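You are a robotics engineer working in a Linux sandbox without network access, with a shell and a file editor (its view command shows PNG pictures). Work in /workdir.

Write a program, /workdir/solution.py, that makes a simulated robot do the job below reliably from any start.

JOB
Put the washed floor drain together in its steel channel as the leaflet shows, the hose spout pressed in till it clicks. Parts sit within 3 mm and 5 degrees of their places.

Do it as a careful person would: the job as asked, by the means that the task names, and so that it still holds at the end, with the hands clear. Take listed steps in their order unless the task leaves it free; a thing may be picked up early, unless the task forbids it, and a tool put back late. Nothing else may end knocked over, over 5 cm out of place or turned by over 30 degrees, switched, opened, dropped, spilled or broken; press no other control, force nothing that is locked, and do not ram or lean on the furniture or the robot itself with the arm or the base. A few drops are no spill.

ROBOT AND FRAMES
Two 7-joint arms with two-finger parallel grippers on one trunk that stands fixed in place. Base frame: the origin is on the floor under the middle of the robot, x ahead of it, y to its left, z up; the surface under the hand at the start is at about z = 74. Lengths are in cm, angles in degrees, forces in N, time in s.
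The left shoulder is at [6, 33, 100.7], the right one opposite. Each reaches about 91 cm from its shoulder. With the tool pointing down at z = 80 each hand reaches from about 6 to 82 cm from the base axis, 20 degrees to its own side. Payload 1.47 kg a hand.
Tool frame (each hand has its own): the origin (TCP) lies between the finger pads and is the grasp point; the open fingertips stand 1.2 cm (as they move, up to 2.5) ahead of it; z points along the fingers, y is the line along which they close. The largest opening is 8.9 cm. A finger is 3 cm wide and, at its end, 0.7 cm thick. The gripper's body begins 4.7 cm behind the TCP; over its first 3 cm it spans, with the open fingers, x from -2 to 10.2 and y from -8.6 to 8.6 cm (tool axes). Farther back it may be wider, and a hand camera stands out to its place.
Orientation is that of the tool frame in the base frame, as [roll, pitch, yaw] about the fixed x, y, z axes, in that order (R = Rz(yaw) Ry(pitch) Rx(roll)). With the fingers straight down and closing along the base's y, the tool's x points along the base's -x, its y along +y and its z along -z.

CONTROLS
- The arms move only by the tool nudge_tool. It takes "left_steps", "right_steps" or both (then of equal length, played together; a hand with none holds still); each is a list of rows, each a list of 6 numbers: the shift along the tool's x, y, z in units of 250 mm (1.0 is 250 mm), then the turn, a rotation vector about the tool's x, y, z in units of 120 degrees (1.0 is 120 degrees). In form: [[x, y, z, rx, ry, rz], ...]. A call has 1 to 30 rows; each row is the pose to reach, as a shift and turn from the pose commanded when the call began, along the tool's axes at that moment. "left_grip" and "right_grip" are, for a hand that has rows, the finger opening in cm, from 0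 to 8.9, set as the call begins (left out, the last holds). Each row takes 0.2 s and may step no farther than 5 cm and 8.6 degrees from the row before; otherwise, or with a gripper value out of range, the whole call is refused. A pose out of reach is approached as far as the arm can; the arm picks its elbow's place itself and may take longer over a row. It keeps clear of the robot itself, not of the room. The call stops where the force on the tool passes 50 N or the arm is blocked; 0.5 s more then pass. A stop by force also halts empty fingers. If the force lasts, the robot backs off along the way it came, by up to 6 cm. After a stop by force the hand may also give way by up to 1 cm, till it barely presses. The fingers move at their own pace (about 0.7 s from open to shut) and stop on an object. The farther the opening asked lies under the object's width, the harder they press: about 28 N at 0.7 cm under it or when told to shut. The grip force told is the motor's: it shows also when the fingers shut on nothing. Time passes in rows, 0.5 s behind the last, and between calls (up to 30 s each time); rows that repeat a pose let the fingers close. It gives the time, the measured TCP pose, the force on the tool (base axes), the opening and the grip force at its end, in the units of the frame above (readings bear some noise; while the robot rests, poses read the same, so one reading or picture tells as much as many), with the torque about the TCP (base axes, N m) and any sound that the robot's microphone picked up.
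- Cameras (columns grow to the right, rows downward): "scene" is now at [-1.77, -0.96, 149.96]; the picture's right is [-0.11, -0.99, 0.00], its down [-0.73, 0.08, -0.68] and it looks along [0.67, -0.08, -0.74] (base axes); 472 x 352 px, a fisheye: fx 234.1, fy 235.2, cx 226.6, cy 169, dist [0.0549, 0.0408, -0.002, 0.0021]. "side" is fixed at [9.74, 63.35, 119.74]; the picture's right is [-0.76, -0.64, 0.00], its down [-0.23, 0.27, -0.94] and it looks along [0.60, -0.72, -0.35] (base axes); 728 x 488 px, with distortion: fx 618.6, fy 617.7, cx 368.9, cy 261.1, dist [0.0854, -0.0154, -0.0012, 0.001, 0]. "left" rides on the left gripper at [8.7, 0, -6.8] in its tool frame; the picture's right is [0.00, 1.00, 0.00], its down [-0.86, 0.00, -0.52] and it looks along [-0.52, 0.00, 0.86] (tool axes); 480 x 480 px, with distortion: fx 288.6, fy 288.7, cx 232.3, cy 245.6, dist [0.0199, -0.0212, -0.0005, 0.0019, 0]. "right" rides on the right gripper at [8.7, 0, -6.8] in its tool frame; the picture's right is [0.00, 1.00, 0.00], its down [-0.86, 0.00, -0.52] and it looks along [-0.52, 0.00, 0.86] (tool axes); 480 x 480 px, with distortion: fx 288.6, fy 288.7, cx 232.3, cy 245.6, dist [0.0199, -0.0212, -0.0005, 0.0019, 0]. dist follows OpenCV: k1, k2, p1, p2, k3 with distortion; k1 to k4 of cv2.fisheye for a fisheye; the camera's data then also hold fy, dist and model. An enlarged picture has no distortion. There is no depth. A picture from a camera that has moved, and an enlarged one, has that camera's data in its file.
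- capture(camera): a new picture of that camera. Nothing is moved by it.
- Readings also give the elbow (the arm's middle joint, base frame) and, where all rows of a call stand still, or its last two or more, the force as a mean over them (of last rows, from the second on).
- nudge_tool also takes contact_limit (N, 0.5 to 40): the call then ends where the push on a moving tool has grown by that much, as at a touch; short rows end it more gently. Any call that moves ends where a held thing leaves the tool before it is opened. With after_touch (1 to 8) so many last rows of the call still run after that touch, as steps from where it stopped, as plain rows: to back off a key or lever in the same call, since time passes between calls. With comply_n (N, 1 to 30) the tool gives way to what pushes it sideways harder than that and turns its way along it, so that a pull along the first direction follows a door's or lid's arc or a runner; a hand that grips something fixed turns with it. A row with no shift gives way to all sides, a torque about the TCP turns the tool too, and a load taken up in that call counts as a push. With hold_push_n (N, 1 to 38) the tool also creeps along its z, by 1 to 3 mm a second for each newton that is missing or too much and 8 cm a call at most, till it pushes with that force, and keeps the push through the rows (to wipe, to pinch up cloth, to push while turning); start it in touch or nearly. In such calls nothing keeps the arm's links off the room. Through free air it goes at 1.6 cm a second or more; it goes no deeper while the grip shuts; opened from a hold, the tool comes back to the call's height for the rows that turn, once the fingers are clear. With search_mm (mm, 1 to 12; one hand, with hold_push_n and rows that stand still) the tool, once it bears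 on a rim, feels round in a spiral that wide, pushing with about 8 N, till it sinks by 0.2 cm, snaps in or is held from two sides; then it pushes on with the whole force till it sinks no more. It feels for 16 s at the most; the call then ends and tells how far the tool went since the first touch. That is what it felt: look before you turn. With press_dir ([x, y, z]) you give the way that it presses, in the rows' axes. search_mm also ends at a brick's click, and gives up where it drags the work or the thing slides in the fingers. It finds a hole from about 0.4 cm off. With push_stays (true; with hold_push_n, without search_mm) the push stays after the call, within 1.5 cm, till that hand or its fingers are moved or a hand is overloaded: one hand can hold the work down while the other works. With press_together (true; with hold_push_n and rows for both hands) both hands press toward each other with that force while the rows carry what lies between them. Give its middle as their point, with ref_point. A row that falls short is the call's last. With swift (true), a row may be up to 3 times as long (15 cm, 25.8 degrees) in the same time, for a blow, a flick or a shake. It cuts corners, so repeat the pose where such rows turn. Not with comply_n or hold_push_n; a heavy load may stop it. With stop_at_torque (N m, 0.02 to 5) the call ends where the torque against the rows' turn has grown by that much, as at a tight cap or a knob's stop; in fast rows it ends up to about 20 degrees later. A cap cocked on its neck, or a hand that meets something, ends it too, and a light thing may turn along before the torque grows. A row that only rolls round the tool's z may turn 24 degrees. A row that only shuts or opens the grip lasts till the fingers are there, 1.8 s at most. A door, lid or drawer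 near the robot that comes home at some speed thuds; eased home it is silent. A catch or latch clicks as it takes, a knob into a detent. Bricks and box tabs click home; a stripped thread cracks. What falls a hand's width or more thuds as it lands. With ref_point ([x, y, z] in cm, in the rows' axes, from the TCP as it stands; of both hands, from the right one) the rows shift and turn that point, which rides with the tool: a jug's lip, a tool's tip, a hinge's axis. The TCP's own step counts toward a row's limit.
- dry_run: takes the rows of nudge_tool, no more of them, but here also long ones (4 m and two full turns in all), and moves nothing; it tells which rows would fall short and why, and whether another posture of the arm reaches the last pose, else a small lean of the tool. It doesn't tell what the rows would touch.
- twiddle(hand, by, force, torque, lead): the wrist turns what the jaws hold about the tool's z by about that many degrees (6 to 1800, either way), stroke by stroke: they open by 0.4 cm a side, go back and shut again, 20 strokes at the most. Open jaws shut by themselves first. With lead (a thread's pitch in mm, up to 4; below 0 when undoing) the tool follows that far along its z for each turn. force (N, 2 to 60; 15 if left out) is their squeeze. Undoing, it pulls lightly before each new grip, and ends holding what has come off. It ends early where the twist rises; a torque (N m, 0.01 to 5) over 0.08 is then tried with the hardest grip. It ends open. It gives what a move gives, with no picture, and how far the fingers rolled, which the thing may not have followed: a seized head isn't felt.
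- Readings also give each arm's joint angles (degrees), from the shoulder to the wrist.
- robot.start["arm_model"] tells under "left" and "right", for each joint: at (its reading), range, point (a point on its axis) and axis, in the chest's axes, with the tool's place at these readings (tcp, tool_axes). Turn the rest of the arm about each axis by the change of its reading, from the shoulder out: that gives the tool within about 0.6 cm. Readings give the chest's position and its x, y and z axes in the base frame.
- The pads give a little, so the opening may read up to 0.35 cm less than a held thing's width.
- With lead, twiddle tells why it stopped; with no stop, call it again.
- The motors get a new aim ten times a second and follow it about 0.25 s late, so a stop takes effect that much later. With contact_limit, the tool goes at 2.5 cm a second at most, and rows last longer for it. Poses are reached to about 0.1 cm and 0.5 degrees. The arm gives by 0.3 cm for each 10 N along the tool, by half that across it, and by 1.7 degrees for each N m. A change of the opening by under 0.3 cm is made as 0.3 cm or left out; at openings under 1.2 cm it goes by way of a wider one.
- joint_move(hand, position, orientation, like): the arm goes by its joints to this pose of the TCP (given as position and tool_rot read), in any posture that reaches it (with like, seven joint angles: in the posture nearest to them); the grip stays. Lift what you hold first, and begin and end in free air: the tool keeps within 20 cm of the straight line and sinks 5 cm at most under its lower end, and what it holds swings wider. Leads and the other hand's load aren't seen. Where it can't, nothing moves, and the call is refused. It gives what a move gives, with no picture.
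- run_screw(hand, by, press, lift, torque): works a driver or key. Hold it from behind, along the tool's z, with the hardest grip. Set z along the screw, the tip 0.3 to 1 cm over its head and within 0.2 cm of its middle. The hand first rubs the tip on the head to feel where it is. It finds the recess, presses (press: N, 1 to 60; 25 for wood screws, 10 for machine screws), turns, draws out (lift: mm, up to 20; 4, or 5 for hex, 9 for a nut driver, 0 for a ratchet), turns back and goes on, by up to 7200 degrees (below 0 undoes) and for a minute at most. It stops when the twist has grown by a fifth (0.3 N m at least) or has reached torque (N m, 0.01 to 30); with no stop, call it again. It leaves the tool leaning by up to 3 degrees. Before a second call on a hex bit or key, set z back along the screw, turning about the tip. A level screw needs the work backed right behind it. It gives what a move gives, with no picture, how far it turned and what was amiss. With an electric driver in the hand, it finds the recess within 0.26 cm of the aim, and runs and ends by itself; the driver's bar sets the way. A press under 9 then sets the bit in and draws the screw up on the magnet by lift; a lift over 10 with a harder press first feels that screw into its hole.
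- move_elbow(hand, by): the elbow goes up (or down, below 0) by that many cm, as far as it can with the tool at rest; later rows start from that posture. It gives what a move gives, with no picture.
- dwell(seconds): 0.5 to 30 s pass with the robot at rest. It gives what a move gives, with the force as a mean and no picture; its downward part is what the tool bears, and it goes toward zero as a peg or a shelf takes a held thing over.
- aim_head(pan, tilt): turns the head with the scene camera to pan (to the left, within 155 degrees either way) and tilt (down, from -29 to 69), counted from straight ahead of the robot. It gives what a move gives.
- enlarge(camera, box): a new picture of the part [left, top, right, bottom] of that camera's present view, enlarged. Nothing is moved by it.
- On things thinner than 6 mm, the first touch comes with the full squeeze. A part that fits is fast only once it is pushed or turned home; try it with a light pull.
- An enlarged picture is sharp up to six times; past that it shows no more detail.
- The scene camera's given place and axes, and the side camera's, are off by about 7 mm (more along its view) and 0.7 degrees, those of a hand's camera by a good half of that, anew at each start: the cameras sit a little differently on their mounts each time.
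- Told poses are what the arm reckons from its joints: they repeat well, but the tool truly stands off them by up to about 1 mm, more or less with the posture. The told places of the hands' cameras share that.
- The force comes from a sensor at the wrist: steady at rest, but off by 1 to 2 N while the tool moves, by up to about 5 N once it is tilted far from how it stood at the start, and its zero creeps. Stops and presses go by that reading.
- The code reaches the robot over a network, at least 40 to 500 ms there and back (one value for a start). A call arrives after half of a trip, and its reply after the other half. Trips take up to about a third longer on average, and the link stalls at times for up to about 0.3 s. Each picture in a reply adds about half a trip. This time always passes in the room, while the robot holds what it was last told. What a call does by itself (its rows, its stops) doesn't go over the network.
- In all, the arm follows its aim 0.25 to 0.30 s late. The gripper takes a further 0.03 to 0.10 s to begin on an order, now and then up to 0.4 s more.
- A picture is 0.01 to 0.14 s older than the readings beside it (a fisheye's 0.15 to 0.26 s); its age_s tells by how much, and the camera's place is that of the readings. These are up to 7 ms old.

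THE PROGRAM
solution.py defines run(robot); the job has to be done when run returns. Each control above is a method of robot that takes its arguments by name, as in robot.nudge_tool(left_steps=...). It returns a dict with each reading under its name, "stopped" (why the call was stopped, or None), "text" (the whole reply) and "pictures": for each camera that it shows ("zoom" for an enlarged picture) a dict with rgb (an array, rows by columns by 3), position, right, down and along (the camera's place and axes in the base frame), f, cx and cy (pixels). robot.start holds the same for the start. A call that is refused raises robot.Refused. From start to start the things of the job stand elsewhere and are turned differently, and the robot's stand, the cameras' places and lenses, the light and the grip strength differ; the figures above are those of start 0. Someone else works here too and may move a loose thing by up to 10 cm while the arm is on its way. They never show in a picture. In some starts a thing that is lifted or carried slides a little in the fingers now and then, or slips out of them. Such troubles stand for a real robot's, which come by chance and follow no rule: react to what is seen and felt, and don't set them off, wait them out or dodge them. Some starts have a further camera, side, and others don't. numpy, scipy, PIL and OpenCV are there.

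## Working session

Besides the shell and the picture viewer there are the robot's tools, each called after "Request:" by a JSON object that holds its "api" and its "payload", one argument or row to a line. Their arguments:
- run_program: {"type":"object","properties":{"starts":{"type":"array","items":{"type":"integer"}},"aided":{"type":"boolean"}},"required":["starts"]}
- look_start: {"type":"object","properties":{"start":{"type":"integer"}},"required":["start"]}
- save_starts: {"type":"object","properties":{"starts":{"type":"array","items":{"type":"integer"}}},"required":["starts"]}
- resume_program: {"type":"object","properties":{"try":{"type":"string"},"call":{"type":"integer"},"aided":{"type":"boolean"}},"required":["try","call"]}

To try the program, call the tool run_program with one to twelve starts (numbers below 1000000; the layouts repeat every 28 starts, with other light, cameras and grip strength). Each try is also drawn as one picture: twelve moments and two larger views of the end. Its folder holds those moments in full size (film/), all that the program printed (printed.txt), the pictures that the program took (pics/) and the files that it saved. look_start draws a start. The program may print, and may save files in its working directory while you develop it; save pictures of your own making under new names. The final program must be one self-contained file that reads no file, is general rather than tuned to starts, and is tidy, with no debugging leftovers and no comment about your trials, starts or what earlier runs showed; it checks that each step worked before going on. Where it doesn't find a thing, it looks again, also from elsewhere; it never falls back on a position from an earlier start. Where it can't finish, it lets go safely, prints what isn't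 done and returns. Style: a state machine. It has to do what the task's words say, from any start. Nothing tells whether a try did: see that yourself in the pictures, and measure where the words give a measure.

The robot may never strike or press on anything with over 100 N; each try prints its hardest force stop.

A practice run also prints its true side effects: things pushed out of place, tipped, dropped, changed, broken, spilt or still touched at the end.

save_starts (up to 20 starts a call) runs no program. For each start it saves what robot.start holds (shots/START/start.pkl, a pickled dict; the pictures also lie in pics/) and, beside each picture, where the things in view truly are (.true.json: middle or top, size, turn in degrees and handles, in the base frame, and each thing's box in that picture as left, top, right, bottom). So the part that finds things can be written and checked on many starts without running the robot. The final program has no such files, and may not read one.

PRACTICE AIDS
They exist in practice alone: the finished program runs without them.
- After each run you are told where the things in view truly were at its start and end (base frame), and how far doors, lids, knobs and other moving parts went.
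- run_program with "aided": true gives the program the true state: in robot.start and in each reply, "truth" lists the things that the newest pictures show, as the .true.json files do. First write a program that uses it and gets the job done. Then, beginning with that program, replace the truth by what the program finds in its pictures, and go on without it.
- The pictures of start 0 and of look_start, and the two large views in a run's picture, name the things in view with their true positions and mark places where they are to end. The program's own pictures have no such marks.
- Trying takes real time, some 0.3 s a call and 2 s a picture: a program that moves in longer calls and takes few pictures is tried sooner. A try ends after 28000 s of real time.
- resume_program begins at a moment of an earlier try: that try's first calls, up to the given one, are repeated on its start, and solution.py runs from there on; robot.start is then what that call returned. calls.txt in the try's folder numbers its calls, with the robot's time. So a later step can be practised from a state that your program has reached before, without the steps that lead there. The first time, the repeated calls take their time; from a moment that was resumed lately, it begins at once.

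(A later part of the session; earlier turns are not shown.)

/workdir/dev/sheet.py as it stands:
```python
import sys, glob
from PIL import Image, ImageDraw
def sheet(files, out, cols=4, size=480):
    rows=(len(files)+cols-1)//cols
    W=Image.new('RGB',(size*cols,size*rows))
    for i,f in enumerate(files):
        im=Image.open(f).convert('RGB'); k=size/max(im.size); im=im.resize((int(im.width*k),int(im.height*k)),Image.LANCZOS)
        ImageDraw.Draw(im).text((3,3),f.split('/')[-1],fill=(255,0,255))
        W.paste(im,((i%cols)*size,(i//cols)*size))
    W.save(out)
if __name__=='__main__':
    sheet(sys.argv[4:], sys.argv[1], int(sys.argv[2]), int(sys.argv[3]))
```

Request:
{"api": "run_program", "payload": {
  "starts": [12,13,37,38],
  "aided": true
}}

```text
start 12: the program ran to its end; ended at 1533 s after 487 calls; force stops 0; side effects: none; picture: runs/053_start12/film.png
truly, at the start (base frame, cm): drain channel middle [62.5, -4.7, 79.3], turned 152.0 degrees; drain seal middle [57.0, 16.8, 75.2], turned 0.0 degrees; odour trap middle [76.1, 15.1, 76.7], turned 48.0 degrees; dip tube middle [62.9, 34.2, 76.4], turned -172.0 degrees; hair basket middle [66.8, 12.8, 75.4], turned 78.0 degrees; hair comb middle [62.5, -47.2, 75.1], turned 16.0 degrees; hair comb middle [69.3, -24.3, 75.1], turned 21.0 degrees; drain grate middle [86.0, -44.7, 75.0], turned -69.0 degrees; hose spout middle [68.5, -37.6, 75.8], turned -176.0 degrees
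truly, at the end (base frame, cm): drain channel middle [62.5, -4.7, 79.3], turned 152.0 degrees; drain seal middle [62.2, -4.2, 80.3], turned 23.0 degrees; odour trap middle [76.1, 15.1, 76.7], turned 48.0 degrees; dip tube middle [62.9, 34.2, 76.4], turned -172.0 degrees; hair basket middle [66.8, 12.8, 75.4], turned 78.0 degrees; hair comb middle [62.5, -47.2, 75.1], turned 16.0 degrees; hair comb middle [69.3, -24.3, 75.1], turned 21.0 degrees; drain grate middle [86.0, -44.7, 75.0], turned -69.0 degrees; hose spout middle [68.5, -37.6, 75.8], turned -176.0 degrees; floor drain leaflet middle [92.5, -1.9, 87.3], turned -92.0 degrees
PICK: the seal has slipped out of the fingers
SEAT: the seal has slipped out of the fingers
PLAN: there is no way to take the seal
PLAN: there is no way to take the seal
PLAN: there is no way to take the seal
PLAN: there is no way to take the seal
PLAN: there is no way to take the seal
PLAN: there is no way to take the seal
PLAN: there is no way to take the seal
PLAN: there is no way to take the seal
PLAN: there is no way to take the seal
PLAN: there is no way to take the seal
PLAN: there is no way to take the seal
PLAN: there is no way to take the seal
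PLAN: there is no way to take the seal
PLAN: there is no way to take the seal
PLAN: there is no way to take the seal
PLAN: there is no way to take the seal
PLAN: there is no way to take the seal
PLAN: there is no way to take the seal
PLAN: there is no way to take the seal
PLAN: there is no way to take the seal
PLAN: there is no way to take the seal
PLAN: there is no way to take the seal
^^
SystemError: dev abort: there is no way to take the seal

real 1567 s, calls 487, pictures 145

start 13: the program ran to its end; ended at 1281 s after 480 calls; force stops 0; side effects: fd seal on the floor; picture: runs/053_start13/film.png
truly, at the start (base frame, cm): drain channel middle [52.7, -2.9, 79.3], turned 142.0 degrees; drain seal middle [79.7, 1.7, 75.2], turned 137.0 degrees; odour trap middle [73.7, 14.3, 76.7], turned -47.0 degrees; dip tube middle [80.8, 29.4, 76.4], turned -48.0 degrees; hair basket middle [62.6, 16.8, 75.4], turned -22.0 degrees; hair comb middle [66.0, -24.0, 75.1], turned 171.0 degrees; hair comb middle [74.8, -39.8, 75.1], turned 176.0 degrees; drain grate middle [88.3, -36.5, 75.0], turned -81.0 degrees; hose spout middle [69.2, -37.1, 75.8], turned -58.0 degrees
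truly, at the end (base frame, cm): drain channel middle [52.7, -2.9, 79.3], turned 142.0 degrees; drain seal middle [40.9, 35.2, 2.6], turned 26.0 degrees; odour trap middle [73.7, 14.3, 76.7], turned -47.0 degrees; dip tube middle [80.8, 29.4, 76.4], turned -48.0 degrees; hair basket middle [62.6, 16.8, 75.4], turned -22.0 degrees; hair comb middle [66.0, -24.0, 75.1], turned 171.0 degrees; hair comb middle [74.8, -39.8, 75.1], turned 176.0 degrees; drain grate middle [88.3, -36.5, 75.0], turned -81.0 degrees; hose spout middle [69.2, -37.1, 75.8], turned -58.0 degrees
SEAT: the seal has slipped out of the fingers
PICK: the seal is caught
PICK: the fingers closed to 1.8 cm on the seal
PICK: the fingers closed to 1.6 cm on the seal
PICK: the seal has slipped out of the fingers
PICK: the seal is not where it was
PICK: the fingers closed to 1.6 cm on the seal
PICK: the fingers closed to 1.6 cm on the seal
      ^^^^^^^^^^^^^^^^^^^^^^^^^^^^^^
SystemError: dev abort

real 1301 s, calls 480, pictures 134

start 37: the program ran to its end; ended at 2277 s after 918 calls; force stops 0; side effects: none; picture: runs/053_start37/film.png
truly, at the start (base frame, cm): drain channel middle [53.1, 15.9, 79.3], turned -95.0 degrees; drain seal middle [65.0, 47.9, 75.2], turned 133.0 degrees; odour trap middle [73.6, 20.8, 76.7], turned -75.0 degrees; dip tube middle [60.5, 38.7, 76.4], turned 13.0 degrees; hair basket middle [72.0, 12.1, 75.4], turned 136.0 degrees; hair comb middle [66.2, -5.2, 75.1], turned -110.0 degrees; hair comb middle [64.0, -19.6, 75.1], turned -10.0 degrees; drain grate middle [82.7, -18.1, 75.0], turned -84.0 degrees; hose spout middle [54.4, -20.2, 75.8], turned 99.0 degrees
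truly, at the end (base frame, cm): drain channel middle [53.3, 16.1, 79.3], turned -95.0 degrees; drain seal middle [53.3, 16.2, 78.9], turned 45.0 degrees; odour trap middle [53.3, 16.2, 78.3], turned -77.0 degrees; dip tube middle [53.4, 16.2, 79.4], turned -55.0 degrees; hair basket middle [53.4, 16.2, 82.4], turned 122.0 degrees; hair comb middle [54.0, 24.9, 82.6], turned -95.0 degrees; hair comb middle [52.6, 7.3, 82.6], turned 85.0 degrees; drain grate middle [53.3, 16.1, 85.0], turned -95.0 degrees; hose spout middle [53.3, 16.1, 87.7], turned -155.0 degrees
SEAT: the seal has slipped out of the fingers
The seal sits within 0.7 mm and 0.6 degrees of its place.
SEAT: the odour trap has slipped out of the fingers
PICK: the odour trap is not where it was
CHECK: the odour trap does not show in its place
The odour trap sits within 0.7 mm and 0.3 degrees of its place.
SEAT: the dip tube has slipped out of the fingers
The dip tube sits within 1.3 mm and 0.1 degrees of its place.
SEAT: the hair basket has slipped out of the fingers
The hair basket sits within 1.5 mm and 0.8 degrees of its place.
SEAT: the hair comb has slipped out of the fingers
The hair comb sits within 1.0 mm and 0.5 degrees of its place.
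SEAT: the hair comb has slipped out of the fingers
The hair comb sits within 0.9 mm and 0.7 degrees of its place.
SEAT: the grate has slipped out of the fingers
The grate sits within 0.6 mm and 0.6 degrees of its place.
SEAT: the hose spout has slipped out of the fingers
The hose spout sits within 0.3 mm and 0.1 degrees of its place.
The drain is put together.
real 2041 s, calls 918, pictures 267

start 38: the program ran to its end; ended at 2213 s after 857 calls; force stops 0; side effects: none; picture: runs/053_start38/film.png
truly, at the start (base frame, cm): drain channel middle [49.3, 10.6, 79.3], turned 6.0 degrees; drain seal middle [70.1, 3.2, 75.2], turned -93.0 degrees; odour trap middle [70.6, 19.5, 76.7], turned 72.0 degrees; dip tube middle [55.6, 35.8, 76.4], turned 155.0 degrees; hair basket middle [50.6, 25.1, 75.4], turned 153.0 degrees; hair comb middle [60.9, -8.0, 75.1], turned -6.0 degrees; hair comb middle [47.9, -20.9, 75.1], turned -32.0 degrees; drain grate middle [85.5, -23.8, 75.0], turned 2.0 degrees; hose spout middle [71.6, -10.0, 75.8], turned 22.0 degrees
truly, at the end (base frame, cm): drain channel middle [49.3, 10.7, 79.3], turned 6.0 degrees; drain seal middle [49.3, 10.7, 78.9], turned -57.0 degrees; odour trap middle [49.3, 10.8, 78.3], turned -37.0 degrees; dip tube middle [49.3, 10.7, 79.4], turned -140.0 degrees; hair basket middle [49.3, 10.7, 82.4], turned -38.0 degrees; hair comb middle [40.5, 9.9, 82.6], turned 6.0 degrees; hair comb middle [58.0, 11.7, 82.6], turned 6.0 degrees; drain grate middle [49.3, 10.8, 85.0], turned 6.0 degrees; hose spout middle [49.3, 10.8, 87.7], turned -37.0 degrees
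SEAT: the seal has slipped out of the fingers
The seal sits within 0.6 mm and 0.1 degrees of its place.
SEAT: the odour trap has slipped out of the fingers
The odour trap sits within 1.1 mm and 0.3 degrees of its place.
SEAT: the dip tube has slipped out of the fingers
The dip tube sits within 0.9 mm and 0.2 degrees of its place.
PICK: the hair basket is not where it was
SEAT: the hair basket has slipped out of the fingers
PICK: the hair basket is not where it was
PICK: the fingers met something
The hair basket sits within 1.0 mm and 0.5 degrees of its place.
SEAT: the hair comb has slipped out of the fingers
The hair comb sits within 0.7 mm and 0.2 degrees of its place.
SEAT: the hair comb has slipped out of the fingers
The hair comb sits within 0.4 mm and 1.1 degrees of its place.
SEAT: the grate has slipped out of the fingers
The grate sits within 0.5 mm and 0.4 degrees of its place.
SEAT: the hose spout has slipped out of the fingers
The hose spout sits within 0.2 mm and 0.1 degrees of its place.
The drain is put together.
real 1934 s, calls 857, pictures 246
```

```bash
cd /workdir && for s in 12 13; do echo == $s; grep -n "" runs/053_start$s/log.txt | sed -n '/FIND seal/,$p' | grep -v ":  c[0-9]* nudge . n[0-9]* t\|move_" | cut -c1-210 | head -120; done
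```

```text
== 12
62:FIND seal real 125 call 56
65:    v12 J0.64 J0.73 0.67 0.22 0.30 0.21 0.16 0.22 J2.44 J1.57 J1.86 J1.93 J1.49 J1.70  | hannel e[ 0.08 -0.04  0.06] tilt 0/0 | seal e[ 0.1  -0.02  0.03] tilt 0/0
68:    v13 0.62 0.62 0.30 0.21 J2.43 J2.42 J1.84 J1.77  | hannel e[ 0.08 -0.04  0.06] tilt 0/0 | seal e[0.12 0.02 0.08] tilt 0/0
69:PLAN seal real 144 call 62
70:  -> PICK left cost 0.45 grip [ 0.   -2.18  3.4 ] lean 0 w 1.4
71:PICK seal real 146 call 62
73:    v14 0.69  | hannel e[ 0.08 -0.04  0.06] tilt 0/0 | seal e[0.11 0.01 0.08] tilt 0/0
74:  c65 nudge l n20 L6 t158 [56.78 14.68 80.42] F [-0.4  0.2 -0.2] w 3.2 0.1 q [ 26  26  -7 112   5  43  10] 
75:    v15 0.59  | hannel e[ 0.08 -0.04  0.06] tilt 0/0 | seal e[ 0.11 -0.02  0.07] tilt 0/0
76:  c67 nudge l n11 L6 t162 [56.75 14.65 77.39] F [-0.3  0.2 -0.2] w 3.2 0.1 q [ 26  29  -6 112   4  39  10] 
77:    v16 0.56  | hannel e[ 0.08 -0.04  0.06] tilt 0/0 | seal e[ 0.12 -0.02  0.06] tilt 0/0
80:  c71 nudge l n6 L12 t167 [56.75 14.66 79.46] F [-0.4  0.3 -0.6] w 1.35 24.7 q [ 26  27  -6 112   4  41   9] 
82:  TROUBLE the seal has slipped out of the fingers
83:RECOVER seal real 161 call 72
86:    v17 0.49 0.49 0.49 J1.93 J1.93 J1.93 0.49  | hannel e[ 0.07 -0.04  0.06] tilt 0/0
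89:    v18 0.50 0.25 0.50 J1.72 J0.81 J1.72 0.50 0.49  | hannel e[ 0.07 -0.05  0.04] tilt 0/0
90:FIND seal real 171 call 78
91:SEARCH seal real 171 call 78
93:    v19 J1.72 J2.36 J1.81 J1.79 J1.35 J1.31 J2.36 J1.86 J1.72 J2.36 J1.81 J1.79 J1.35 J1.31  | hannel e[ 0.07 -0.05  0.04] tilt 0/0 | seal e[ 0.05 -0.03  0.03] tilt 0/0
94:FIND seal real 175 call 80
96:    v20 0.62 0.24 0.25 0.16 0.15 0.21 J2.40 J1.58 J1.78 J1.39 J1.12 J1.47  | hannel e[ 0.07 -0.05  0.04] tilt 0/0 | seal e[ 0.04 -0.03  0.03] tilt 0/0
99:    v21 0.61 0.29 0.17 0.22 J2.41 J1.81 J1.04 J1.49  | hannel e[ 0.07 -0.05  0.04] tilt 0/0 | seal e[ 0.05 -0.    0.05] tilt 0/0
100:PLAN seal real 184 call 85
101:  -> PICK right cost 0.45 grip [0.   2.18 3.4 ] lean 0 w 1.4
102:PICK seal real 186 call 85
110:    v22 0.64  | hannel e[ 0.07 -0.05  0.04] tilt 0/0 | seal e[ 0.08 -0.01  0.05] tilt 0/0
111:  c94 nudge r n20 L6 t220 [54.55 13.74 80.41] F [0.2 0.1 0.5] w 3.23 0.1 q [ 29  54  24  68 -21  63 -36] 
112:    v23 0.56  | hannel e[ 0.07 -0.05  0.04] tilt 0/0 | seal e[0.09 0.03 0.04] tilt 0/0
113:  c96 nudge r n10 L6 t224 [54.53 13.86 77.45] F [0.2 0.1 0.6] w 3.23 0.2 q [ 30  56  23  68 -22  60 -36] 
114:    v24 0.54  | hannel e[ 0.07 -0.05  0.04] tilt 0/0 | seal e[0.07 0.01 0.04] tilt 0/0
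117:  c100 nudge r n6 L12 t229 [54.42 13.79 79.44] F [0.  0.2 0.1] w 1.35 23.0 q [ 30  54  24  68 -22  62 -36] 
119:INSPECT seal real 212 call 101
120:  -> SEAT right cost 0.30 grip [ 0.24 -2.26  3.47] lean 0 w 1.4
121:    v25 0.51  | hannel e[ 0.07 -0.05  0.04] tilt 0/0 | seal e[ 0.13 -0.05 -0.01] tilt 0/0
122:SEAT seal real 214 call 102
124:  DROP seal [ 0.84 -1.06 17.65]
127:  TROUBLE the seal has slipped out of the fingers
128:RECOVER seal real 220 call 105
130:    v26 0.23 0.31 0.50 J1.10 J1.47 J2.01 0.50  | hannel e[ 0.11 -0.08  0.04] tilt 0/0
134:    v27 0.41 0.41 J1.86 J1.86 0.41 0.46  | hannel e[ 0.1 -0.  -0. ] tilt 0/0
135:FIND seal real 230 call 111
136:SEARCH seal real 230 call 111
139:    v28 0.00 0.00 0.00 0.10 J0.00 J0.00 J0.00 J0.51  | hannel e[ 0.1 -0.  -0. ] tilt 0/0
140:SEARCH seal real 237 call 114
144:    v29 0.47 0.49 0.48 0.48 0.58 0.45 0.45 0.48 0.48 0.54 0.54 0.39 0.39 0.39  | hannel e[ 0.1 -0.  -0. ] tilt 0/0
147:    v30 J1.57 J1.55 J1.48 J0.93 J1.37 J1.35 J1.55 J1.59 J2.20 J2.21 J1.27 J1.28 J1.06 J1.61  | hannel e[ 0.1 -0.  -0. ] tilt 0/0 | seal e[ 0.14 -0.04 -0.13] tilt 45/45
148:FIND seal real 258 call 121
150:    v31 0.58 0.26 0.23 0.58 0.18 0.58 J2.37 J1.67 J1.64 J2.37 J1.42 J2.38  | hannel e[ 0.1 -0.  -0. ] tilt 0/0 | seal e[ 0.15 -0.11 -0.26] tilt 45/45
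153:    v32 0.53 0.53 0.53 0.19 J2.41 J2.39 J2.39 J1.37  | hannel e[ 0.1 -0.  -0. ] tilt 0/0 | seal e[ 0.08 -0.01 -0.03] tilt 45/45
154:PLAN seal real 270 call 126
155:  TROUBLE there is no way to take the seal
156:RECOVER seal real 282 call 126
158:    v33 0.41 0.36 0.52 J1.85 J1.39 J2.00 0.52  | hannel e[ 0.12 -0.04  0.  ] tilt 0/0 | seal e[ 0.08 -0.01 -0.03] tilt 45/45
161:    v34 0.34 0.44 0.44 J1.80 J1.92 J1.92 0.44 0.48  | hannel e[ 0.1  -0.04  0.  ] tilt 0/0 | seal e[ 0.08 -0.01 -0.03] tilt 45/45
162:TAKE_STOCK seal real 297 call 131
166:    v35   | hannel e[ 0.1  -0.04  0.  ] tilt 0/0 | seal e[ 0.08 -0.01 -0.03] tilt 45/45
170:    v36 0.32 0.22 0.25 0.38 0.30 0.10 0.08 J1.62 J1.18 J1.29 J1.68 J0.92 J0.66 J0.58  | hannel e[ 0.1  -0.04  0.  ] tilt 0/0 | seal e[ 0.08 -0.01 -0.03] tilt 45/45 | r trap e[ 0.21 -0.04 -0.04] tilt 0/0 | p
171:FIND seal real 326 call 139
174:    v37 0.10 J0.43 0.63 0.23 0.27 0.63 0.22 0.63 J2.32 J1.79 J1.76 J2.33 J1.63 J2.33  | hannel e[ 0.1  -0.04  0.  ] tilt 0/0 | seal e[ 0.19  0.03 -0.15] tilt 45/45
178:    v38 0.10 J0.35 0.58 0.57 0.57 0.15 J2.31 J2.30 J2.30 J1.16  | hannel e[ 0.1  -0.04  0.  ] tilt 0/0 | seal e[ 0.12 -0.04  0.03] tilt 45/45
179:PLAN seal real 346 call 146
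180:  TROUBLE there is no way to take the seal
181:RECOVER seal real 358 call 146
183:    v39 0.24 0.52 0.52 J0.92 J1.90 J1.90 0.52  | hannel e[ 0.08 -0.03  0.02] tilt 0/0 | seal e[ 0.12 -0.04  0.03] tilt 45/45
186:    v40 0.22 0.33 0.54 J1.02 J1.61 J2.06 0.54 0.52  | hannel e[ 0.07 -0.06  0.04] tilt 0/0 | seal e[ 0.12 -0.04  0.03] tilt 45/45
187:FIND seal real 374 call 151
190:    v41 0.14 J0.32 0.61 0.22 0.19 0.61 0.21 0.63 J2.52 J1.64 J1.78 J2.52 J1.80 J2.53  | hannel e[ 0.07 -0.06  0.04] tilt 0/0 | seal e[ 0.2  -0.07 -0.21] tilt 45/45
193:    v42 0.12 J0.40 0.59 0.58 0.59 0.16 J2.44 J2.43 J2.43 J1.54  | hannel e[ 0.07 -0.06  0.04] tilt 0/0 | seal e[ 0.11 -0.06 -0.05] tilt 45/45
194:PLAN seal real 386 call 157
195:  TROUBLE there is no way to take the seal
196:RECOVER seal real 399 call 157
198:    v43 0.24 0.53 0.53 J0.92 J1.89 J1.89 0.53  | hannel e[ 0.05 -0.06  0.05] tilt 0/0 | seal e[ 0.11 -0.06 -0.05] tilt 45/45
201:    v44 0.23 0.32 0.53 J1.02 J1.50 J2.05 0.53 0.53  | hannel e[ 0.06 -0.06  0.02] tilt 0/0 | seal e[ 0.11 -0.06 -0.05] tilt 45/45
202:FIND seal real 414 call 162
205:    v45 0.61 0.22 0.21 0.61 0.20 0.61 J2.48 J1.79 J1.74 J2.49 J1.70 J2.49  | hannel e[ 0.06 -0.06  0.02] tilt 0/0 | seal e[ 0.2  -0.08 -0.22] tilt 45/45
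208:    v46 0.59 0.61 0.61 0.15 J2.42 J2.43 J2.43 J1.41  | hannel e[ 0.06 -0.06  0.02] tilt 0/0 | seal e[ 0.11 -0.08 -0.08] tilt 45/45
209:PLAN seal real 424 call 168
210:  TROUBLE there is no way to take the seal
211:RECOVER seal real 438 call 168
213:    v47 0.25 0.52 0.52 J0.95 J1.87 J1.88 0.52  | hannel e[ 0.08 -0.04  0.03] tilt 0/0 | seal e[ 0.11 -0.08 -0.08] tilt 45/45
216:    v48 0.23 0.33 0.54 J1.03 J1.77 J2.06 0.54 0.52  | hannel e[ 0.09 -0.04  0.02] tilt 0/0 | seal e[ 0.11 -0.08 -0.08] tilt 45/45
217:TAKE_STOCK seal real 455 call 173
220:    v49   | hannel e[ 0.09 -0.04  0.02] tilt 0/0 | seal e[ 0.11 -0.08 -0.08] tilt 45/45
225:    v50 0.27 0.11 0.32 0.15 0.11 0.31 J0.92 J0.47 J0.94 J0.46 J1.03 J0.43 J0.43 J1.07  | hannel e[ 0.09 -0.04  0.02] tilt 0/0 | seal e[ 0.11 -0.08 -0.08] tilt 45/45 | p tube e[0.14 0.11 0.03] tilt 0/0 | bas
227:    v51   | hannel e[ 0.09 -0.04  0.02] tilt 0/0 | seal e[ 0.11 -0.08 -0.08] tilt 45/45 | p tube e[0.14 0.11 0.03] tilt 0/0 | basket e[ 0.08  0.12 -0.02] tilt 0/0 | r comb e[0.08 0.03 0.05] tilt 0/0 | r com
231:    v52 J0.96 J0.61 J0.72 J0.87 0.18 0.32 0.17 0.19 0.13 J0.76 J0.87 J0.64 J0.87 J0.57  | hannel e[ 0.09 -0.04  0.02] tilt 0/0 | seal e[ 0.11 -0.08 -0.08] tilt 45/45 | r trap e[ 0.25 -0.08 -0.04] tilt 0/0 |
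232:FIND seal real 509 call 187
235:    v53 0.16 J0.37 0.65 0.29 0.29 0.24 0.23 0.65 J2.34 J1.82 J1.81 J1.64 J1.67 J2.34  | hannel e[ 0.09 -0.04  0.02] tilt 0/0 | seal e[ 0.22  0.05 -0.16] tilt 44/45
239:    v54 0.14 J0.34 0.57 0.57 0.20 0.21 J2.33 J2.32 J1.36 J1.42  | hannel e[ 0.09 -0.04  0.02] tilt 0/0 | seal e[ 0.15 -0.01  0.01] tilt 45/45
240:PLAN seal real 529 call 194
241:  TROUBLE there is no way to take the seal
242:RECOVER seal real 545 call 194
244:    v55 0.24 0.52 0.52 J0.93 J1.89 J1.89 0.52  | hannel e[ 0.1  -0.05  0.05] tilt 0/0 | seal e[ 0.15 -0.01  0.01] tilt 45/45
247:    v56 0.22 0.34 0.53 J1.04 J1.58 J2.04 0.53 0.52  | hannel e[ 0.09 -0.06  0.04] tilt 0/0 | seal e[ 0.15 -0.01  0.01] tilt 45/45
248:FIND seal real 561 call 199
251:    v57 0.60 0.21 0.21 0.60 0.24 0.60 J2.50 J1.76 J1.67 J2.50 J1.80 J2.50  | hannel e[ 0.09 -0.06  0.04] tilt 0/0 | seal e[ 0.2  -0.06 -0.22] tilt 45/45
254:    v58 0.56 0.56 0.56 0.19 J2.42 J2.41 J2.41 J1.53  | hannel e[ 0.09 -0.06  0.04] tilt 0/0 | seal e[ 0.1  -0.06 -0.05] tilt 45/45
255:PLAN seal real 572 call 205
256:  TROUBLE there is no way to take the seal
257:RECOVER seal real 586 call 205
259:    v59 0.24 0.51 0.51 J0.94 J1.86 J1.86 0.51  | hannel e[ 0.06 -0.06  0.05] tilt 0/0 | seal e[ 0.1  -0.06 -0.05] tilt 45/45
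262:    v60 0.22 0.34 0.54 J1.03 J1.61 J2.06 0.54 0.52  | hannel e[ 0.07 -0.06  0.03] tilt 0/0 | seal e[ 0.1  -0.06 -0.05] tilt 45/45
263:FIND seal real 600 call 210
266:    v61 0.60 0.21 0.20 0.60 0.20 0.60 J2.51 J1.73 J1.76 J2.51 J1.80 J2.51  | hannel e[ 0.07 -0.06  0.03] tilt 0/0 | seal e[ 0.2  -0.07 -0.2 ] tilt 45/45
269:    v62 0.58 0.58 0.58 0.17 J2.44 J2.43 J2.43 J1.48  | hannel e[ 0.07 -0.06  0.03] tilt 0/0 | seal e[ 0.12 -0.07 -0.05] tilt 45/45
270:PLAN seal real 611 call 216
271:  TROUBLE there is no way to take the seal
272:RECOVER seal real 627 call 216
274:    v63 0.23 0.52 0.52 J0.94 J1.90 J1.89 0.52  | hannel e[ 0.07 -0.06  0.03] tilt 0/0 | seal e[ 0.12 -0.07 -0.05] tilt 45/45
277:    v64 0.23 0.34 0.54 J1.05 J1.77 J2.06 0.54 0.53  | hannel e[ 0.08 -0.06  0.01] tilt 0/0 | seal e[ 0.12 -0.07 -0.05] tilt 45/45
278:TAKE_STOCK seal real 642 call 221
281:    v65   | hannel e[ 0.08 -0.06  0.01] tilt 0/0 | seal e[ 0.12 -0.07 -0.05] tilt 45/45
290:    v66 0.30 J0.68 J0.93 J1.18 J0.53 J0.85 J0.83 J0.85 J1.37 J0.46 J0.46 J0.46 J0.59 J0.73  | hannel e[ 0.08 -0.06  0.01] tilt 0/0 | seal e[ 0.12 -0.07 -0.05] tilt 45/45 | r trap e[ 0.19  0.02 -0.04] tilt 0
292:    v67   | eaflet e[-2.46  0.11  0.  ] tilt 63/0 | hannel e[ 0.08 -0.06  0.01] tilt 0/0 | seal e[ 0.12 -0.07 -0.05] tilt 45/45 | r trap e[ 0.19  0.02 -0.04] tilt 0/0 | p tube e[0.09 0.06 0.03] tilt 0/0 | b
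298:    v68 0.34 J2.26 J1.69 J1.87 0.55 J0.79 0.21 0.20 0.38 0.20 J0.81 J1.13 J1.62 J0.83  | eaflet e[-2.55  0.11  0.  ] tilt 63/0 | hannel e[ 0.08 -0.06  0.01] tilt 0/0 | seal e[ 0.12 -0.07 -0.05] tilt 45/45 |
299:FIND seal real 714 call 241
304:    v69 0.16 J0.36 0.65 0.22 0.32 0.25 0.23 0.64 J2.35 J1.81 J1.85 J1.76 J1.64 J2.34  | hannel e[ 0.08 -0.06  0.01] tilt 0/0 | seal e[ 0.18  0.06 -0.17] tilt 45/45
308:    v70 0.13 J0.32 0.59 0.59 0.22 0.19 J2.31 J2.31 J1.34 J1.26  | hannel e[ 0.08 -0.06  0.01] tilt 0/0 | seal e[ 0.12 -0.01  0.01] tilt 45/45
309:PLAN seal real 730 call 250
310:  TROUBLE there is no way to take the seal
== 13
58:FIND seal real 117 call 52
61:    v12 J0.87 J0.52 0.65 0.21 0.20 0.65 0.19 0.20 J2.48 J1.81 J1.82 J2.48 J1.81 J1.98  | hannel e[ 0.15 -0.12  0.04] tilt 0/0 | seal e[ 0.11 -0.13  0.01] tilt 0/0
64:    v13 0.52 0.52 0.27 0.26 J2.51 J2.51 J1.79 J1.78  | hannel e[ 0.15 -0.12  0.04] tilt 0/0 | seal e[ 0.11 -0.1  -0.08] tilt 0/0
65:PLAN seal real 138 call 58
66:  -> PICK left cost 2.44 grip [-0.77  2.18  3.8 ] lean 22 w 1.4
67:PICK seal real 140 call 58
70:    v14 0.71  | hannel e[ 0.15 -0.12  0.04] tilt 0/0 | seal e[ 0.03 -0.11 -0.08] tilt 0/0
71:  c62 nudge l n20 L6 t149 [79.48  3.98 80.74] F [-0.1 -0.2  0.6] w 3.21 0.1 q [22 64  2 52 -8 42 17] 
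72:    v15 0.68  | hannel e[ 0.15 -0.12  0.04] tilt 0/0 | seal e[ 0.05 -0.1  -0.08] tilt 0/0
73:  c64 nudge l n11 L6 t152 [79.34  4.   77.68] F [-0.1 -0.2  0.5] w 3.21 0.1 q [22 67  1 52 -9 40 17] 
74:    v16 0.64  | hannel e[ 0.15 -0.12  0.04] tilt 0/0 | seal e[ 0.07 -0.1  -0.08] tilt 0/0
77:  c68 nudge l n6 L12 t156 [79.52  4.   79.66] F [ 0.  -0.2  0.2] w 1.49 27.9 q [22 66  2 50 -8 44 16] 
79:INSPECT seal real 156 call 69
80:  -> SEAT left cost 0.60 grip [0.41 2.18 3.7 ] lean 22 w 1.4
81:    v17 0.64  | hannel e[ 0.15 -0.12  0.04] tilt 0/0 | seal e[ 0.07 -0.08  0.01] tilt 1/0
82:SEAT seal real 157 call 70
85:  DROP seal [-0.45 -0.21 14.05]
88:  TROUBLE the seal has slipped out of the fingers
89:RECOVER seal real 165 call 74
91:    v18 0.53 0.28 0.53 J2.13 J1.24 J2.13 0.53  | hannel e[ 0.16 -0.14  0.05] tilt 0/0
94:    v19 0.24 0.26 0.53 J1.04 J0.95 J2.04 0.53 0.53  | hannel e[ 0.18 -0.15  0.05] tilt 0/0
95:FIND seal real 173 call 79
96:SEARCH seal real 173 call 79
98:    v20 0.28 0.42 0.32 0.33 J0.37 J0.55 J0.00 J0.00  | hannel e[ 0.18 -0.15  0.05] tilt 0/0
99:SEARCH seal real 179 call 81
103:    v21 0.63 0.63 0.52 0.53 0.52 0.52 0.50 0.49 0.49 0.52 0.52 0.46 0.44 0.52  | hannel e[ 0.18 -0.15  0.05] tilt 0/0
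107:    v22 J2.47 J1.68 J1.70 J1.64 J1.64 J1.43 J1.70 J1.72 J1.58 J1.71 J1.67 J1.32 J1.42 J1.41  | hannel e[ 0.18 -0.15  0.05] tilt 0/0 | seal e[ 0.14 -0.09 -0.02] tilt 41/42
108:FIND seal real 200 call 89
111:    v23 0.46 0.50 0.25 0.24 0.29 0.63 J2.14 J2.17 J1.66 J1.64 J1.69 J2.16  | hannel e[ 0.18 -0.15  0.05] tilt 0/0 | seal e[ 0.11 -0.09 -0.02] tilt 42/42
114:    v24 0.64 0.63 0.63 0.30 J2.32 J2.32 J2.31 J1.84  | hannel e[ 0.18 -0.15  0.05] tilt 0/0 | seal e[ 0.1  -0.09 -0.01] tilt 42/42
115:PLAN seal real 214 call 95
116:  -> PICK left cost 2.56 grip [0.31 2.18 4.12] lean 8 w 1.4
117:PICK seal real 219 call 95
121:    v25 0.66  | hannel e[ 0.18 -0.15  0.05] tilt 0/0 | seal e[ 0.13 -0.12 -0.01] tilt 42/42
122:  c100 nudge l n13 L6 t234 [50.68 -3.24 85.87] F [ 0.  -0.5  0.4] w 3.16 0.0 q [ 61  46 -17  73 -15  84 112] 
123:    v26 0.62  | hannel e[ 0.18 -0.15  0.05] tilt 0/0 | seal e[ 0.12 -0.09 -0.01] tilt 42/42
124:  c102 nudge l n10 L6 t237 [50.65 -3.25 82.87] F [ 0.  -0.6  0.3] w 3.16 0.1 q [ 61  47 -17  75 -15  80 113] 
125:    v27 0.50  | hannel e[ 0.18 -0.15  0.05] tilt 0/0 | seal e[ 0.1  -0.13 -0.1 ] tilt 42/41
128:  c106 nudge l n6 L12 t241 [50.73 -3.06 83.18] F [ 0.2 -0.9  0. ] w 1.4 26.5 q [ 61  47 -17  76 -15  80 112] row 4 (left hand): TOUCH; the commanded pose now lies on the row's line, as far along as t
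130:  TROUBLE the seal is caught
131:RECOVER seal real 237 call 107
134:    v28 0.21 0.19 0.51 J0.95 J0.86 J1.90 0.51  | hannel e[ 0.17 -0.1   0.02] tilt 0/0 | seal e[ 0.12 -0.07 -0.26] tilt 42/88
137:    v29 0.24 0.31 0.53 J0.87 J1.49 J1.98 0.53 0.52  | hannel e[ 0.12 -0.09  0.01] tilt 0/0 | seal e[ 0.12 -0.07 -0.26] tilt 42/88
138:FIND seal real 248 call 113
140:    v30 0.19 J0.77 0.19 0.60 0.19 0.61 0.22 0.15 J1.70 J2.30 J1.55 J2.31 J1.49 J1.18  | hannel e[ 0.12 -0.09  0.01] tilt 0/0 | seal e[ 0.05 -0.12 -0.14] tilt 88/88
143:    v31 0.17 J0.73 0.56 0.56 0.16 0.19 J2.11 J2.11 J1.32 J1.38  | hannel e[ 0.12 -0.09  0.01] tilt 0/0 | seal e[ 0.06 -0.14 -0.1 ] tilt 88/88
144:PLAN seal real 257 call 118
145:  -> PICK right cost 5.69 grip [4.55 0.1  1.2 ] lean 90 w 2.4
146:PICK seal real 261 call 118
153:    v32 0.65  | hannel e[ 0.12 -0.09  0.01] tilt 0/0 | seal e[ 0.11 -0.1  -0.1 ] tilt 88/88
154:  c126 nudge r n13 L6 t292 [50.94 -1.46 87.45] F [0.2 0.1 0.5] w 4.24 0.1 q [  4  22  39 111 -37  53 -93] 
155:    v33 0.63  | hannel e[ 0.12 -0.09  0.01] tilt 0/0 | seal e[ 0.1  -0.13 -0.1 ] tilt 88/88
156:  c128 nudge r n11 L6 t295 [50.85 -1.44 84.44] F [0.1 0.  0.6] w 4.24 0.0 q [  6  25  37 112 -40  50 -90] 
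157:    v34 0.64  | hannel e[ 0.12 -0.09  0.01] tilt 0/0 | seal e[ 0.15 -0.12 -0.1 ] tilt 88/88
160:  TROUBLE the fingers closed to 1.8 cm on the seal
161:RECOVER seal real 282 call 131
166:    v35 0.19 0.31 0.49 J0.92 J1.44 J1.90 0.49  | hannel e[ 0.11 -0.07  0.01] tilt 0/0 | seal e[ 0.15 -0.12 -0.1 ] tilt 88/86
170:    v36 0.21 0.51 0.51 J0.99 J2.21 J2.21 0.52 0.51  | hannel e[ 0.09 -0.1  -0.01] tilt 0/0 | seal e[ 0.15 -0.12 -0.1 ] tilt 88/86
171:TAKE_STOCK seal real 295 call 140
174:    v37   | hannel e[ 0.09 -0.1  -0.01] tilt 0/0 | seal e[ 0.15 -0.12 -0.1 ] tilt 88/86
177:    v38 J0.85 J0.69 J0.63 J0.61 0.30 0.33 0.31 0.37 0.14 J1.33 J1.35 J1.38 J1.57 J0.51  | hannel e[ 0.09 -0.1  -0.01] tilt 0/0 | seal e[ 0.15 -0.12 -0.1 ] tilt 88/86 | r trap e[ 0.16 -0.18 -0.06] tilt 0/0 |
178:FIND seal real 321 call 146
181:    v39 0.09 J0.47 0.18 0.26 0.62 0.62 0.19 0.62 J1.45 J1.68 J2.21 J2.21 J1.44 J2.21  | hannel e[ 0.09 -0.1  -0.01] tilt 0/0 | seal e[ 0.07 -0.1  -0.15] tilt 86/86
184:    v40 0.08 J0.43 0.55 0.55 0.56 0.18 J2.12 J2.13 J2.12 J1.35  | hannel e[ 0.09 -0.1  -0.01] tilt 0/0 | seal e[ 0.1  -0.15 -0.06] tilt 86/86
185:PLAN seal real 339 call 152
186:  -> PICK right cost 5.91 grip [3.79 1.73 1.2 ] lean 90 w 2.4
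187:PICK seal real 344 call 152
194:    v41 0.62  | hannel e[ 0.09 -0.1  -0.01] tilt 0/0 | seal e[ 0.08 -0.07 -0.06] tilt 86/86
195:  c160 nudge r n13 L6 t381 [52.48 -2.   87.65] F [0.  0.5 0.8] w 4.21 0.1 q [  19   22   22  108  -29   52 -100] 
196:    v42 0.65  | hannel e[ 0.09 -0.1  -0.01] tilt 0/0 | seal e[ 0.09 -0.06 -0.06] tilt 86/86
197:  c162 nudge r n11 L6 t384 [52.51 -1.98 84.66] F [0.2 0.3 0.5] w 4.21 0.0 q [ 19  24  21 109 -32  49 -98] 
198:    v43 0.60  | hannel e[ 0.09 -0.1  -0.01] tilt 0/0 | seal e[ 0.1  -0.08 -0.06] tilt 86/86
200:  TROUBLE the fingers closed to 1.6 cm on the seal
201:RECOVER seal real 363 call 164
206:    v44 0.31 0.55 0.55 J1.30 J2.13 J2.13 0.56  | hannel e[ 0.08 -0.11  0.03] tilt 0/0 | seal e[ 0.1  -0.08 -0.06] tilt 86/87
209:    v45 0.31 0.50 0.50 J1.52 J2.08 J2.07 0.50 0.53  | hannel e[ 0.08 -0.14  0.07] tilt 0/0 | seal e[ 0.1  -0.08 -0.06] tilt 86/87
210:FIND seal real 376 call 172
212:    v46 0.54 0.29 0.23 0.27 0.22 0.54 J2.13 J1.55 J1.48 J1.70 J1.31 J2.14  | hannel e[ 0.08 -0.14  0.07] tilt 0/0 | seal e[ 0.09 -0.09 -0.02] tilt 87/87
215:    v47 0.51 0.51 0.24 0.51 J2.00 J2.00 J1.50 J1.96  | hannel e[ 0.08 -0.14  0.07] tilt 0/0 | seal e[ 0.1  -0.13 -0.07] tilt 87/87
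216:PLAN seal real 385 call 177
217:  -> PICK right cost 7.23 grip [ 3.64 -0.39  1.2 ] lean 90 w 2.4
218:PICK seal real 391 call 177
222:    v48 0.61  | hannel e[ 0.08 -0.14  0.07] tilt 0/0 | seal e[ 0.12 -0.07 -0.07] tilt 87/87
223:  c182 nudge r n13 L6 t428 [53.5  -2.5  87.15] F [-0.1  0.2  0.5] w 4.16 0.1 q [   9   35   26   87   -4   72 -123] 
224:    v49 0.66  | hannel e[ 0.08 -0.14  0.07] tilt 0/0 | seal e[ 0.1  -0.05 -0.07] tilt 87/87
225:  c184 nudge r n10 L6 t431 [53.37 -2.45 84.19] F [ 0.1 -0.2  0.5] w 4.16 0.0 q [   9   37   25   89   -5   68 -123] 
226:    v50 0.67  | hannel e[ 0.08 -0.14  0.07] tilt 0/0 | seal e[ 0.1  -0.03 -0.07] tilt 87/87
229:  c188 nudge r n6 L12 t436 [53.42 -2.38 86.13] F [-0.1  0.1  0.1] w 1.57 5.2 q [   9   36   26   88   -4   71 -122] 
230:  TROUBLE the seal has slipped out of the fingers
231:RECOVER seal real 407 call 188
235:    v51 0.27 0.35 0.53 J1.32 J1.75 J2.19 0.53  | hannel e[ 0.09 -0.12  0.04] tilt 0/0
238:    v52 0.26 0.37 0.52 J0.98 J1.71 J2.01 0.52 0.52  | hannel e[ 0.09 -0.11  0.03] tilt 0/0
239:FIND seal real 418 call 195
240:SEARCH seal real 418 call 195
244:    v53 0.14 0.41 0.42 0.00 J0.56 J0.00 J0.00 J0.00  | hannel e[ 0.09 -0.11  0.03] tilt 0/0
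245:SEARCH seal real 427 call 199
248:    v54 0.30 0.46 0.28 0.28 0.31 0.31 0.27 0.26 0.27 0.26 0.28 0.36 0.26 0.25  | hannel e[ 0.09 -0.11  0.03] tilt 0/0
251:    v55 J1.25 J1.31 J1.35 J1.15 J1.17 J1.00 J1.02 J0.59 J0.53 J0.78 J0.34 J0.86 J0.71 J1.27  | hannel e[ 0.09 -0.11  0.03] tilt 0/0 | seal e[-0.04 -0.6  -1.05] tilt 5/91
252:FIND seal real 448 call 205
254:    v56 0.33 0.14 0.30 0.17 0.17 0.13 J1.32 J1.26 J1.15 J1.14 J1.16 J0.67  | hannel e[ 0.09 -0.11  0.03] tilt 0/0 | seal e[-0.97  0.85 -0.73] tilt 81/91
258:    v57 0.22 0.08 0.18 0.23 J0.92 J0.74 J1.19 J1.48  | hannel e[ 0.09 -0.11  0.03] tilt 0/0 | seal e[ 0.33 -0.19 -0.64] tilt 88/91
259:PLAN seal real 461 call 211
260:  -> PICK right cost 5.47 grip [ 4.49 -0.51  1.2 ] lean 90 w 2.4
261:PICK seal real 475 call 211
263:    v58 0.34  | hannel e[ 0.09 -0.11  0.03] tilt 0/0 | seal e[ 0.29 -0.27 -0.63] tilt 88/91
264:  c214 nudge r n14 L6 t511 [54.82 -3.44 87.13] F [0.2 0.4 0.4] w 4.24 0.0 q [ 20  24  12 103  -5  52  56] 
265:  TROUBLE the seal is not where it was
266:    v59 0.29  | hannel e[ 0.09 -0.11  0.03] tilt 0/0 | seal e[ 0.33 -0.19 -0.64] tilt 88/91
267:RECOVER seal real 484 call 215
271:    v60 0.25 0.34 0.55 J1.07 J1.70 J2.20 0.55  | hannel e[ 0.03 -0.14 -0.  ] tilt 0/0
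274:    v61 0.27 0.51 J1.39 J2.27 0.51 0.52  | hannel e[ 0.07 -0.12  0.01] tilt 0/0
275:TAKE_STOCK seal real 493 call 222
277:    v62   | hannel e[ 0.07 -0.12  0.01] tilt 0/0
282:    v63 0.20 0.13 0.26 0.44 0.13 0.27 J0.70 J0.88 J0.97 J0.73 J0.75 J0.63 J0.39 J0.80  | hannel e[ 0.07 -0.12  0.01] tilt 0/0 | basket e[ 0.04 -0.08 -0.04] tilt 0/0 | r comb e[ 0.16 -0.23  0.04] tilt 0/0 | 
284:    v64   | hannel e[ 0.07 -0.12  0.01] tilt 0/0 | basket e[ 0.04 -0.08 -0.04] tilt 0/0 | r comb e[ 0.16 -0.23  0.04] tilt 0/0 | r comb e[-45.64  78.68  -0.39] tilt 90/0
288:    v65 0.28 0.13 0.15 0.23 J0.81 J1.22 J1.74 J1.01 J0.68 J0.66 J0.76 J0.57 J0.66 J0.93  | hannel e[ 0.07 -0.12  0.01] tilt 0/0 | seal e[21.63 67.31 -3.95] tilt 72/91 | r trap e[ 0.19 -0.31 -0.06] tilt 0/0 
289:FIND seal real 554 call 235
294:    v66 0.16 J1.12 0.21 0.22 0.21 0.11 0.10 0.15 J1.13 J1.08 J0.75 J0.62 J0.61 J0.78  | hannel e[ 0.07 -0.12  0.01] tilt 0/0
295:SEARCH seal real 568 call 240
299:    v67 0.00 0.00 0.00 0.00 J0.00 J0.00 J0.00 J0.00  | hannel e[ 0.07 -0.12  0.01] tilt 0/0
```

```bash
cd /workdir && python dev/sheet.py /tmp/s.png 4 420 runs/053_start12/v0{31,32}.jpg runs/053_start13/v0{24,27,30,34,43,50,55,56,57,59}.jpg; sed -n '124,130p;156,160p;197,200p;225,230p' runs/053_start13/log.txt | cut -c1-200; grep -n "" runs/053_start13/log.txt | sed -n '295,700p' | grep -v ":  c[0-9]* nudge . n[0-9]* t\|move_" | cut -c1-170 | grep -v "^[0-9]*:    v" | head -70
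```

```text
  c102 nudge l n10 L6 t237 [50.65 -3.25 82.87] F [ 0.  -0.6  0.3] w 3.16 0.1 q [ 61  47 -17  75 -15  80 113] 
    v27 0.50  | hannel e[ 0.18 -0.15  0.05] tilt 0/0 | seal e[ 0.1  -0.13 -0.1 ] tilt 42/41
  c104 nudge l n2 t238 [50.67 -3.05 83.04] F [ 0.1 -0.5  0.1] w 3.16 0.0 q [ 61  47 -17  76 -15  79 113] 
  c105 nudge l n4 t240 [50.6  -3.02 83.02] F [-2.1  0.6  0.9] w 1.4 26.3 q [ 61  47 -17  76 -15  80 113] 
  c106 nudge l n6 L12 t241 [50.73 -3.06 83.18] F [ 0.2 -0.9  0. ] w 1.4 26.5 q [ 61  47 -17  76 -15  80 112] row 4 (left hand): TOUCH; the commanded pose now lies on the row's line, as far along as t
  c107 nudge l n4 t243 [50.66 -3.12 83.07] F [-0.1 -0.5  0.4] w 3.21 0.1 q [ 61  47 -17  76 -15  80 113] 
  TROUBLE the seal is caught
  c128 nudge r n11 L6 t295 [50.85 -1.44 84.44] F [0.1 0.  0.6] w 4.24 0.0 q [  6  25  37 112 -40  50 -90] 
    v34 0.64  | hannel e[ 0.12 -0.09  0.01] tilt 0/0 | seal e[ 0.15 -0.12 -0.1 ] tilt 88/88
  c130 nudge r n2 t296 [50.97 -1.41 84.36] F [0.1 0.1 0.7] w 4.24 0.1 q [  6  26  38 111 -40  50 -91] 
  c131 nudge r n4 t298 [50.95 -1.42 84.41] F [-0.2 -0.4  1.9] w 1.81 7.6 q [  6  26  38 111 -40  50 -92] 
  TROUBLE the fingers closed to 1.8 cm on the seal
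  c162 nudge r n11 L6 t384 [52.51 -1.98 84.66] F [0.2 0.3 0.5] w 4.21 0.0 q [ 19  24  21 109 -32  49 -98] 
    v43 0.60  | hannel e[ 0.09 -0.1  -0.01] tilt 0/0 | seal e[ 0.1  -0.08 -0.06] tilt 86/86
  c164 nudge r n4 t386 [52.48 -1.86 84.73] F [-0.5  0.3  3.7] w 1.65 5.1 q [ 20  24  21 108 -32  50 -97] 
  TROUBLE the fingers closed to 1.6 cm on the seal
  c184 nudge r n10 L6 t431 [53.37 -2.45 84.19] F [ 0.1 -0.2  0.5] w 4.16 0.0 q [   9   37   25   89   -5   68 -123] 
    v50 0.67  | hannel e[ 0.08 -0.14  0.07] tilt 0/0 | seal e[ 0.1  -0.03 -0.07] tilt 87/87
  c186 nudge r n2 t432 [53.51 -2.37 84.11] F [-0.3  0.   0.7] w 4.16 0.0 q [  10   37   25   88   -5   68 -123] 
  c187 nudge r n4 t434 [53.49 -2.34 84.18] F [-0.6 -0.4  1.9] w 1.92 10.1 q [  10   37   25   88   -5   69 -123] 
  c188 nudge r n6 L12 t436 [53.42 -2.38 86.13] F [-0.1  0.1  0.1] w 1.57 5.2 q [   9   36   26   88   -4   71 -122] 
  TROUBLE the seal has slipped out of the fingers
295:SEARCH seal real 568 call 240
300:SEARCH seal real 579 call 244
309:FIND seal real 601 call 252
315:PLAN seal real 611 call 257
316:  -> PICK right cost 6.01 grip [ 4.55 -0.1   1.2 ] lean 90 w 2.4
317:PICK seal real 624 call 257
324:  c264 nudge r n13 L6 t668 [55.16 -3.49 87.38] F [0.  0.4 0.2] w 4.21 0.1 q [  18   32   11   88    6   69 -132] 
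326:  c266 nudge r n10 L6 t671 [55.25 -3.37 84.53] F [0.  0.5 0. ] w 4.21 0.0 q [  18   35   11   89    6   66 -132] 
330:  TROUBLE the fingers closed to 1.6 cm on the seal
331:RECOVER seal real 643 call 269
339:FIND seal real 660 call 276
345:SEARCH seal real 677 call 281
348:SEARCH seal real 684 call 283
355:SEARCH seal real 707 call 289
356:TAKE_STOCK seal real 707 call 289
376:FIND seal real 784 call 308
377:SEARCH seal real 784 call 308
383:FIND seal real 792 call 313
393:SEARCH seal real 806 call 322
398:SEARCH seal real 813 call 326
404:FIND seal real 830 call 331
410:PLAN seal real 839 call 336
411:  -> PICK left cost 5.49 grip [ 4.24 -0.    1.2 ] lean 90 w 2.4
412:PICK seal real 852 call 336
415:  c339 nudge l n5 L6 t874 [40.97  0.13 90.96] F [ 0.5 -0.7 -0.4] w 4.21 0.1 q [ 35   6  16 120 -24  57  16] 
417:  c341 nudge l n10 L6 t877 [40.92  0.17 88.04] F [ 0.6 -1.  -0.4] w 4.21 0.0 q [ 35   9  15 122 -26  53  19] 
420:  TROUBLE the fingers closed to 1.6 cm on the seal
421:RECOVER seal real 864 call 343
429:FIND seal real 881 call 350
436:SEARCH seal real 898 call 356
439:SEARCH seal real 907 call 358
446:SEARCH seal real 932 call 364
447:TAKE_STOCK seal real 932 call 364
466:FIND seal real 993 call 382
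467:SEARCH seal real 993 call 382
471:SEARCH seal real 999 call 385
476:SEARCH seal real 1007 call 389
483:SEARCH seal real 1026 call 395
484:TAKE_STOCK seal real 1026 call 395
499:FIND seal real 1082 call 409
506:SEARCH seal real 1097 call 415
512:SEARCH seal real 1105 call 420
516:SEARCH seal real 1111 call 423
524:SEARCH seal real 1130 call 430
525:TAKE_STOCK seal real 1130 call 430
538:FIND seal real 1187 call 442
545:SEARCH seal real 1209 call 448
549:SEARCH seal real 1216 call 451
554:SEARCH seal real 1224 call 455
560:SEARCH seal real 1243 call 460
561:TAKE_STOCK seal real 1243 call 460
582:FIND seal real 1301 call 480
```

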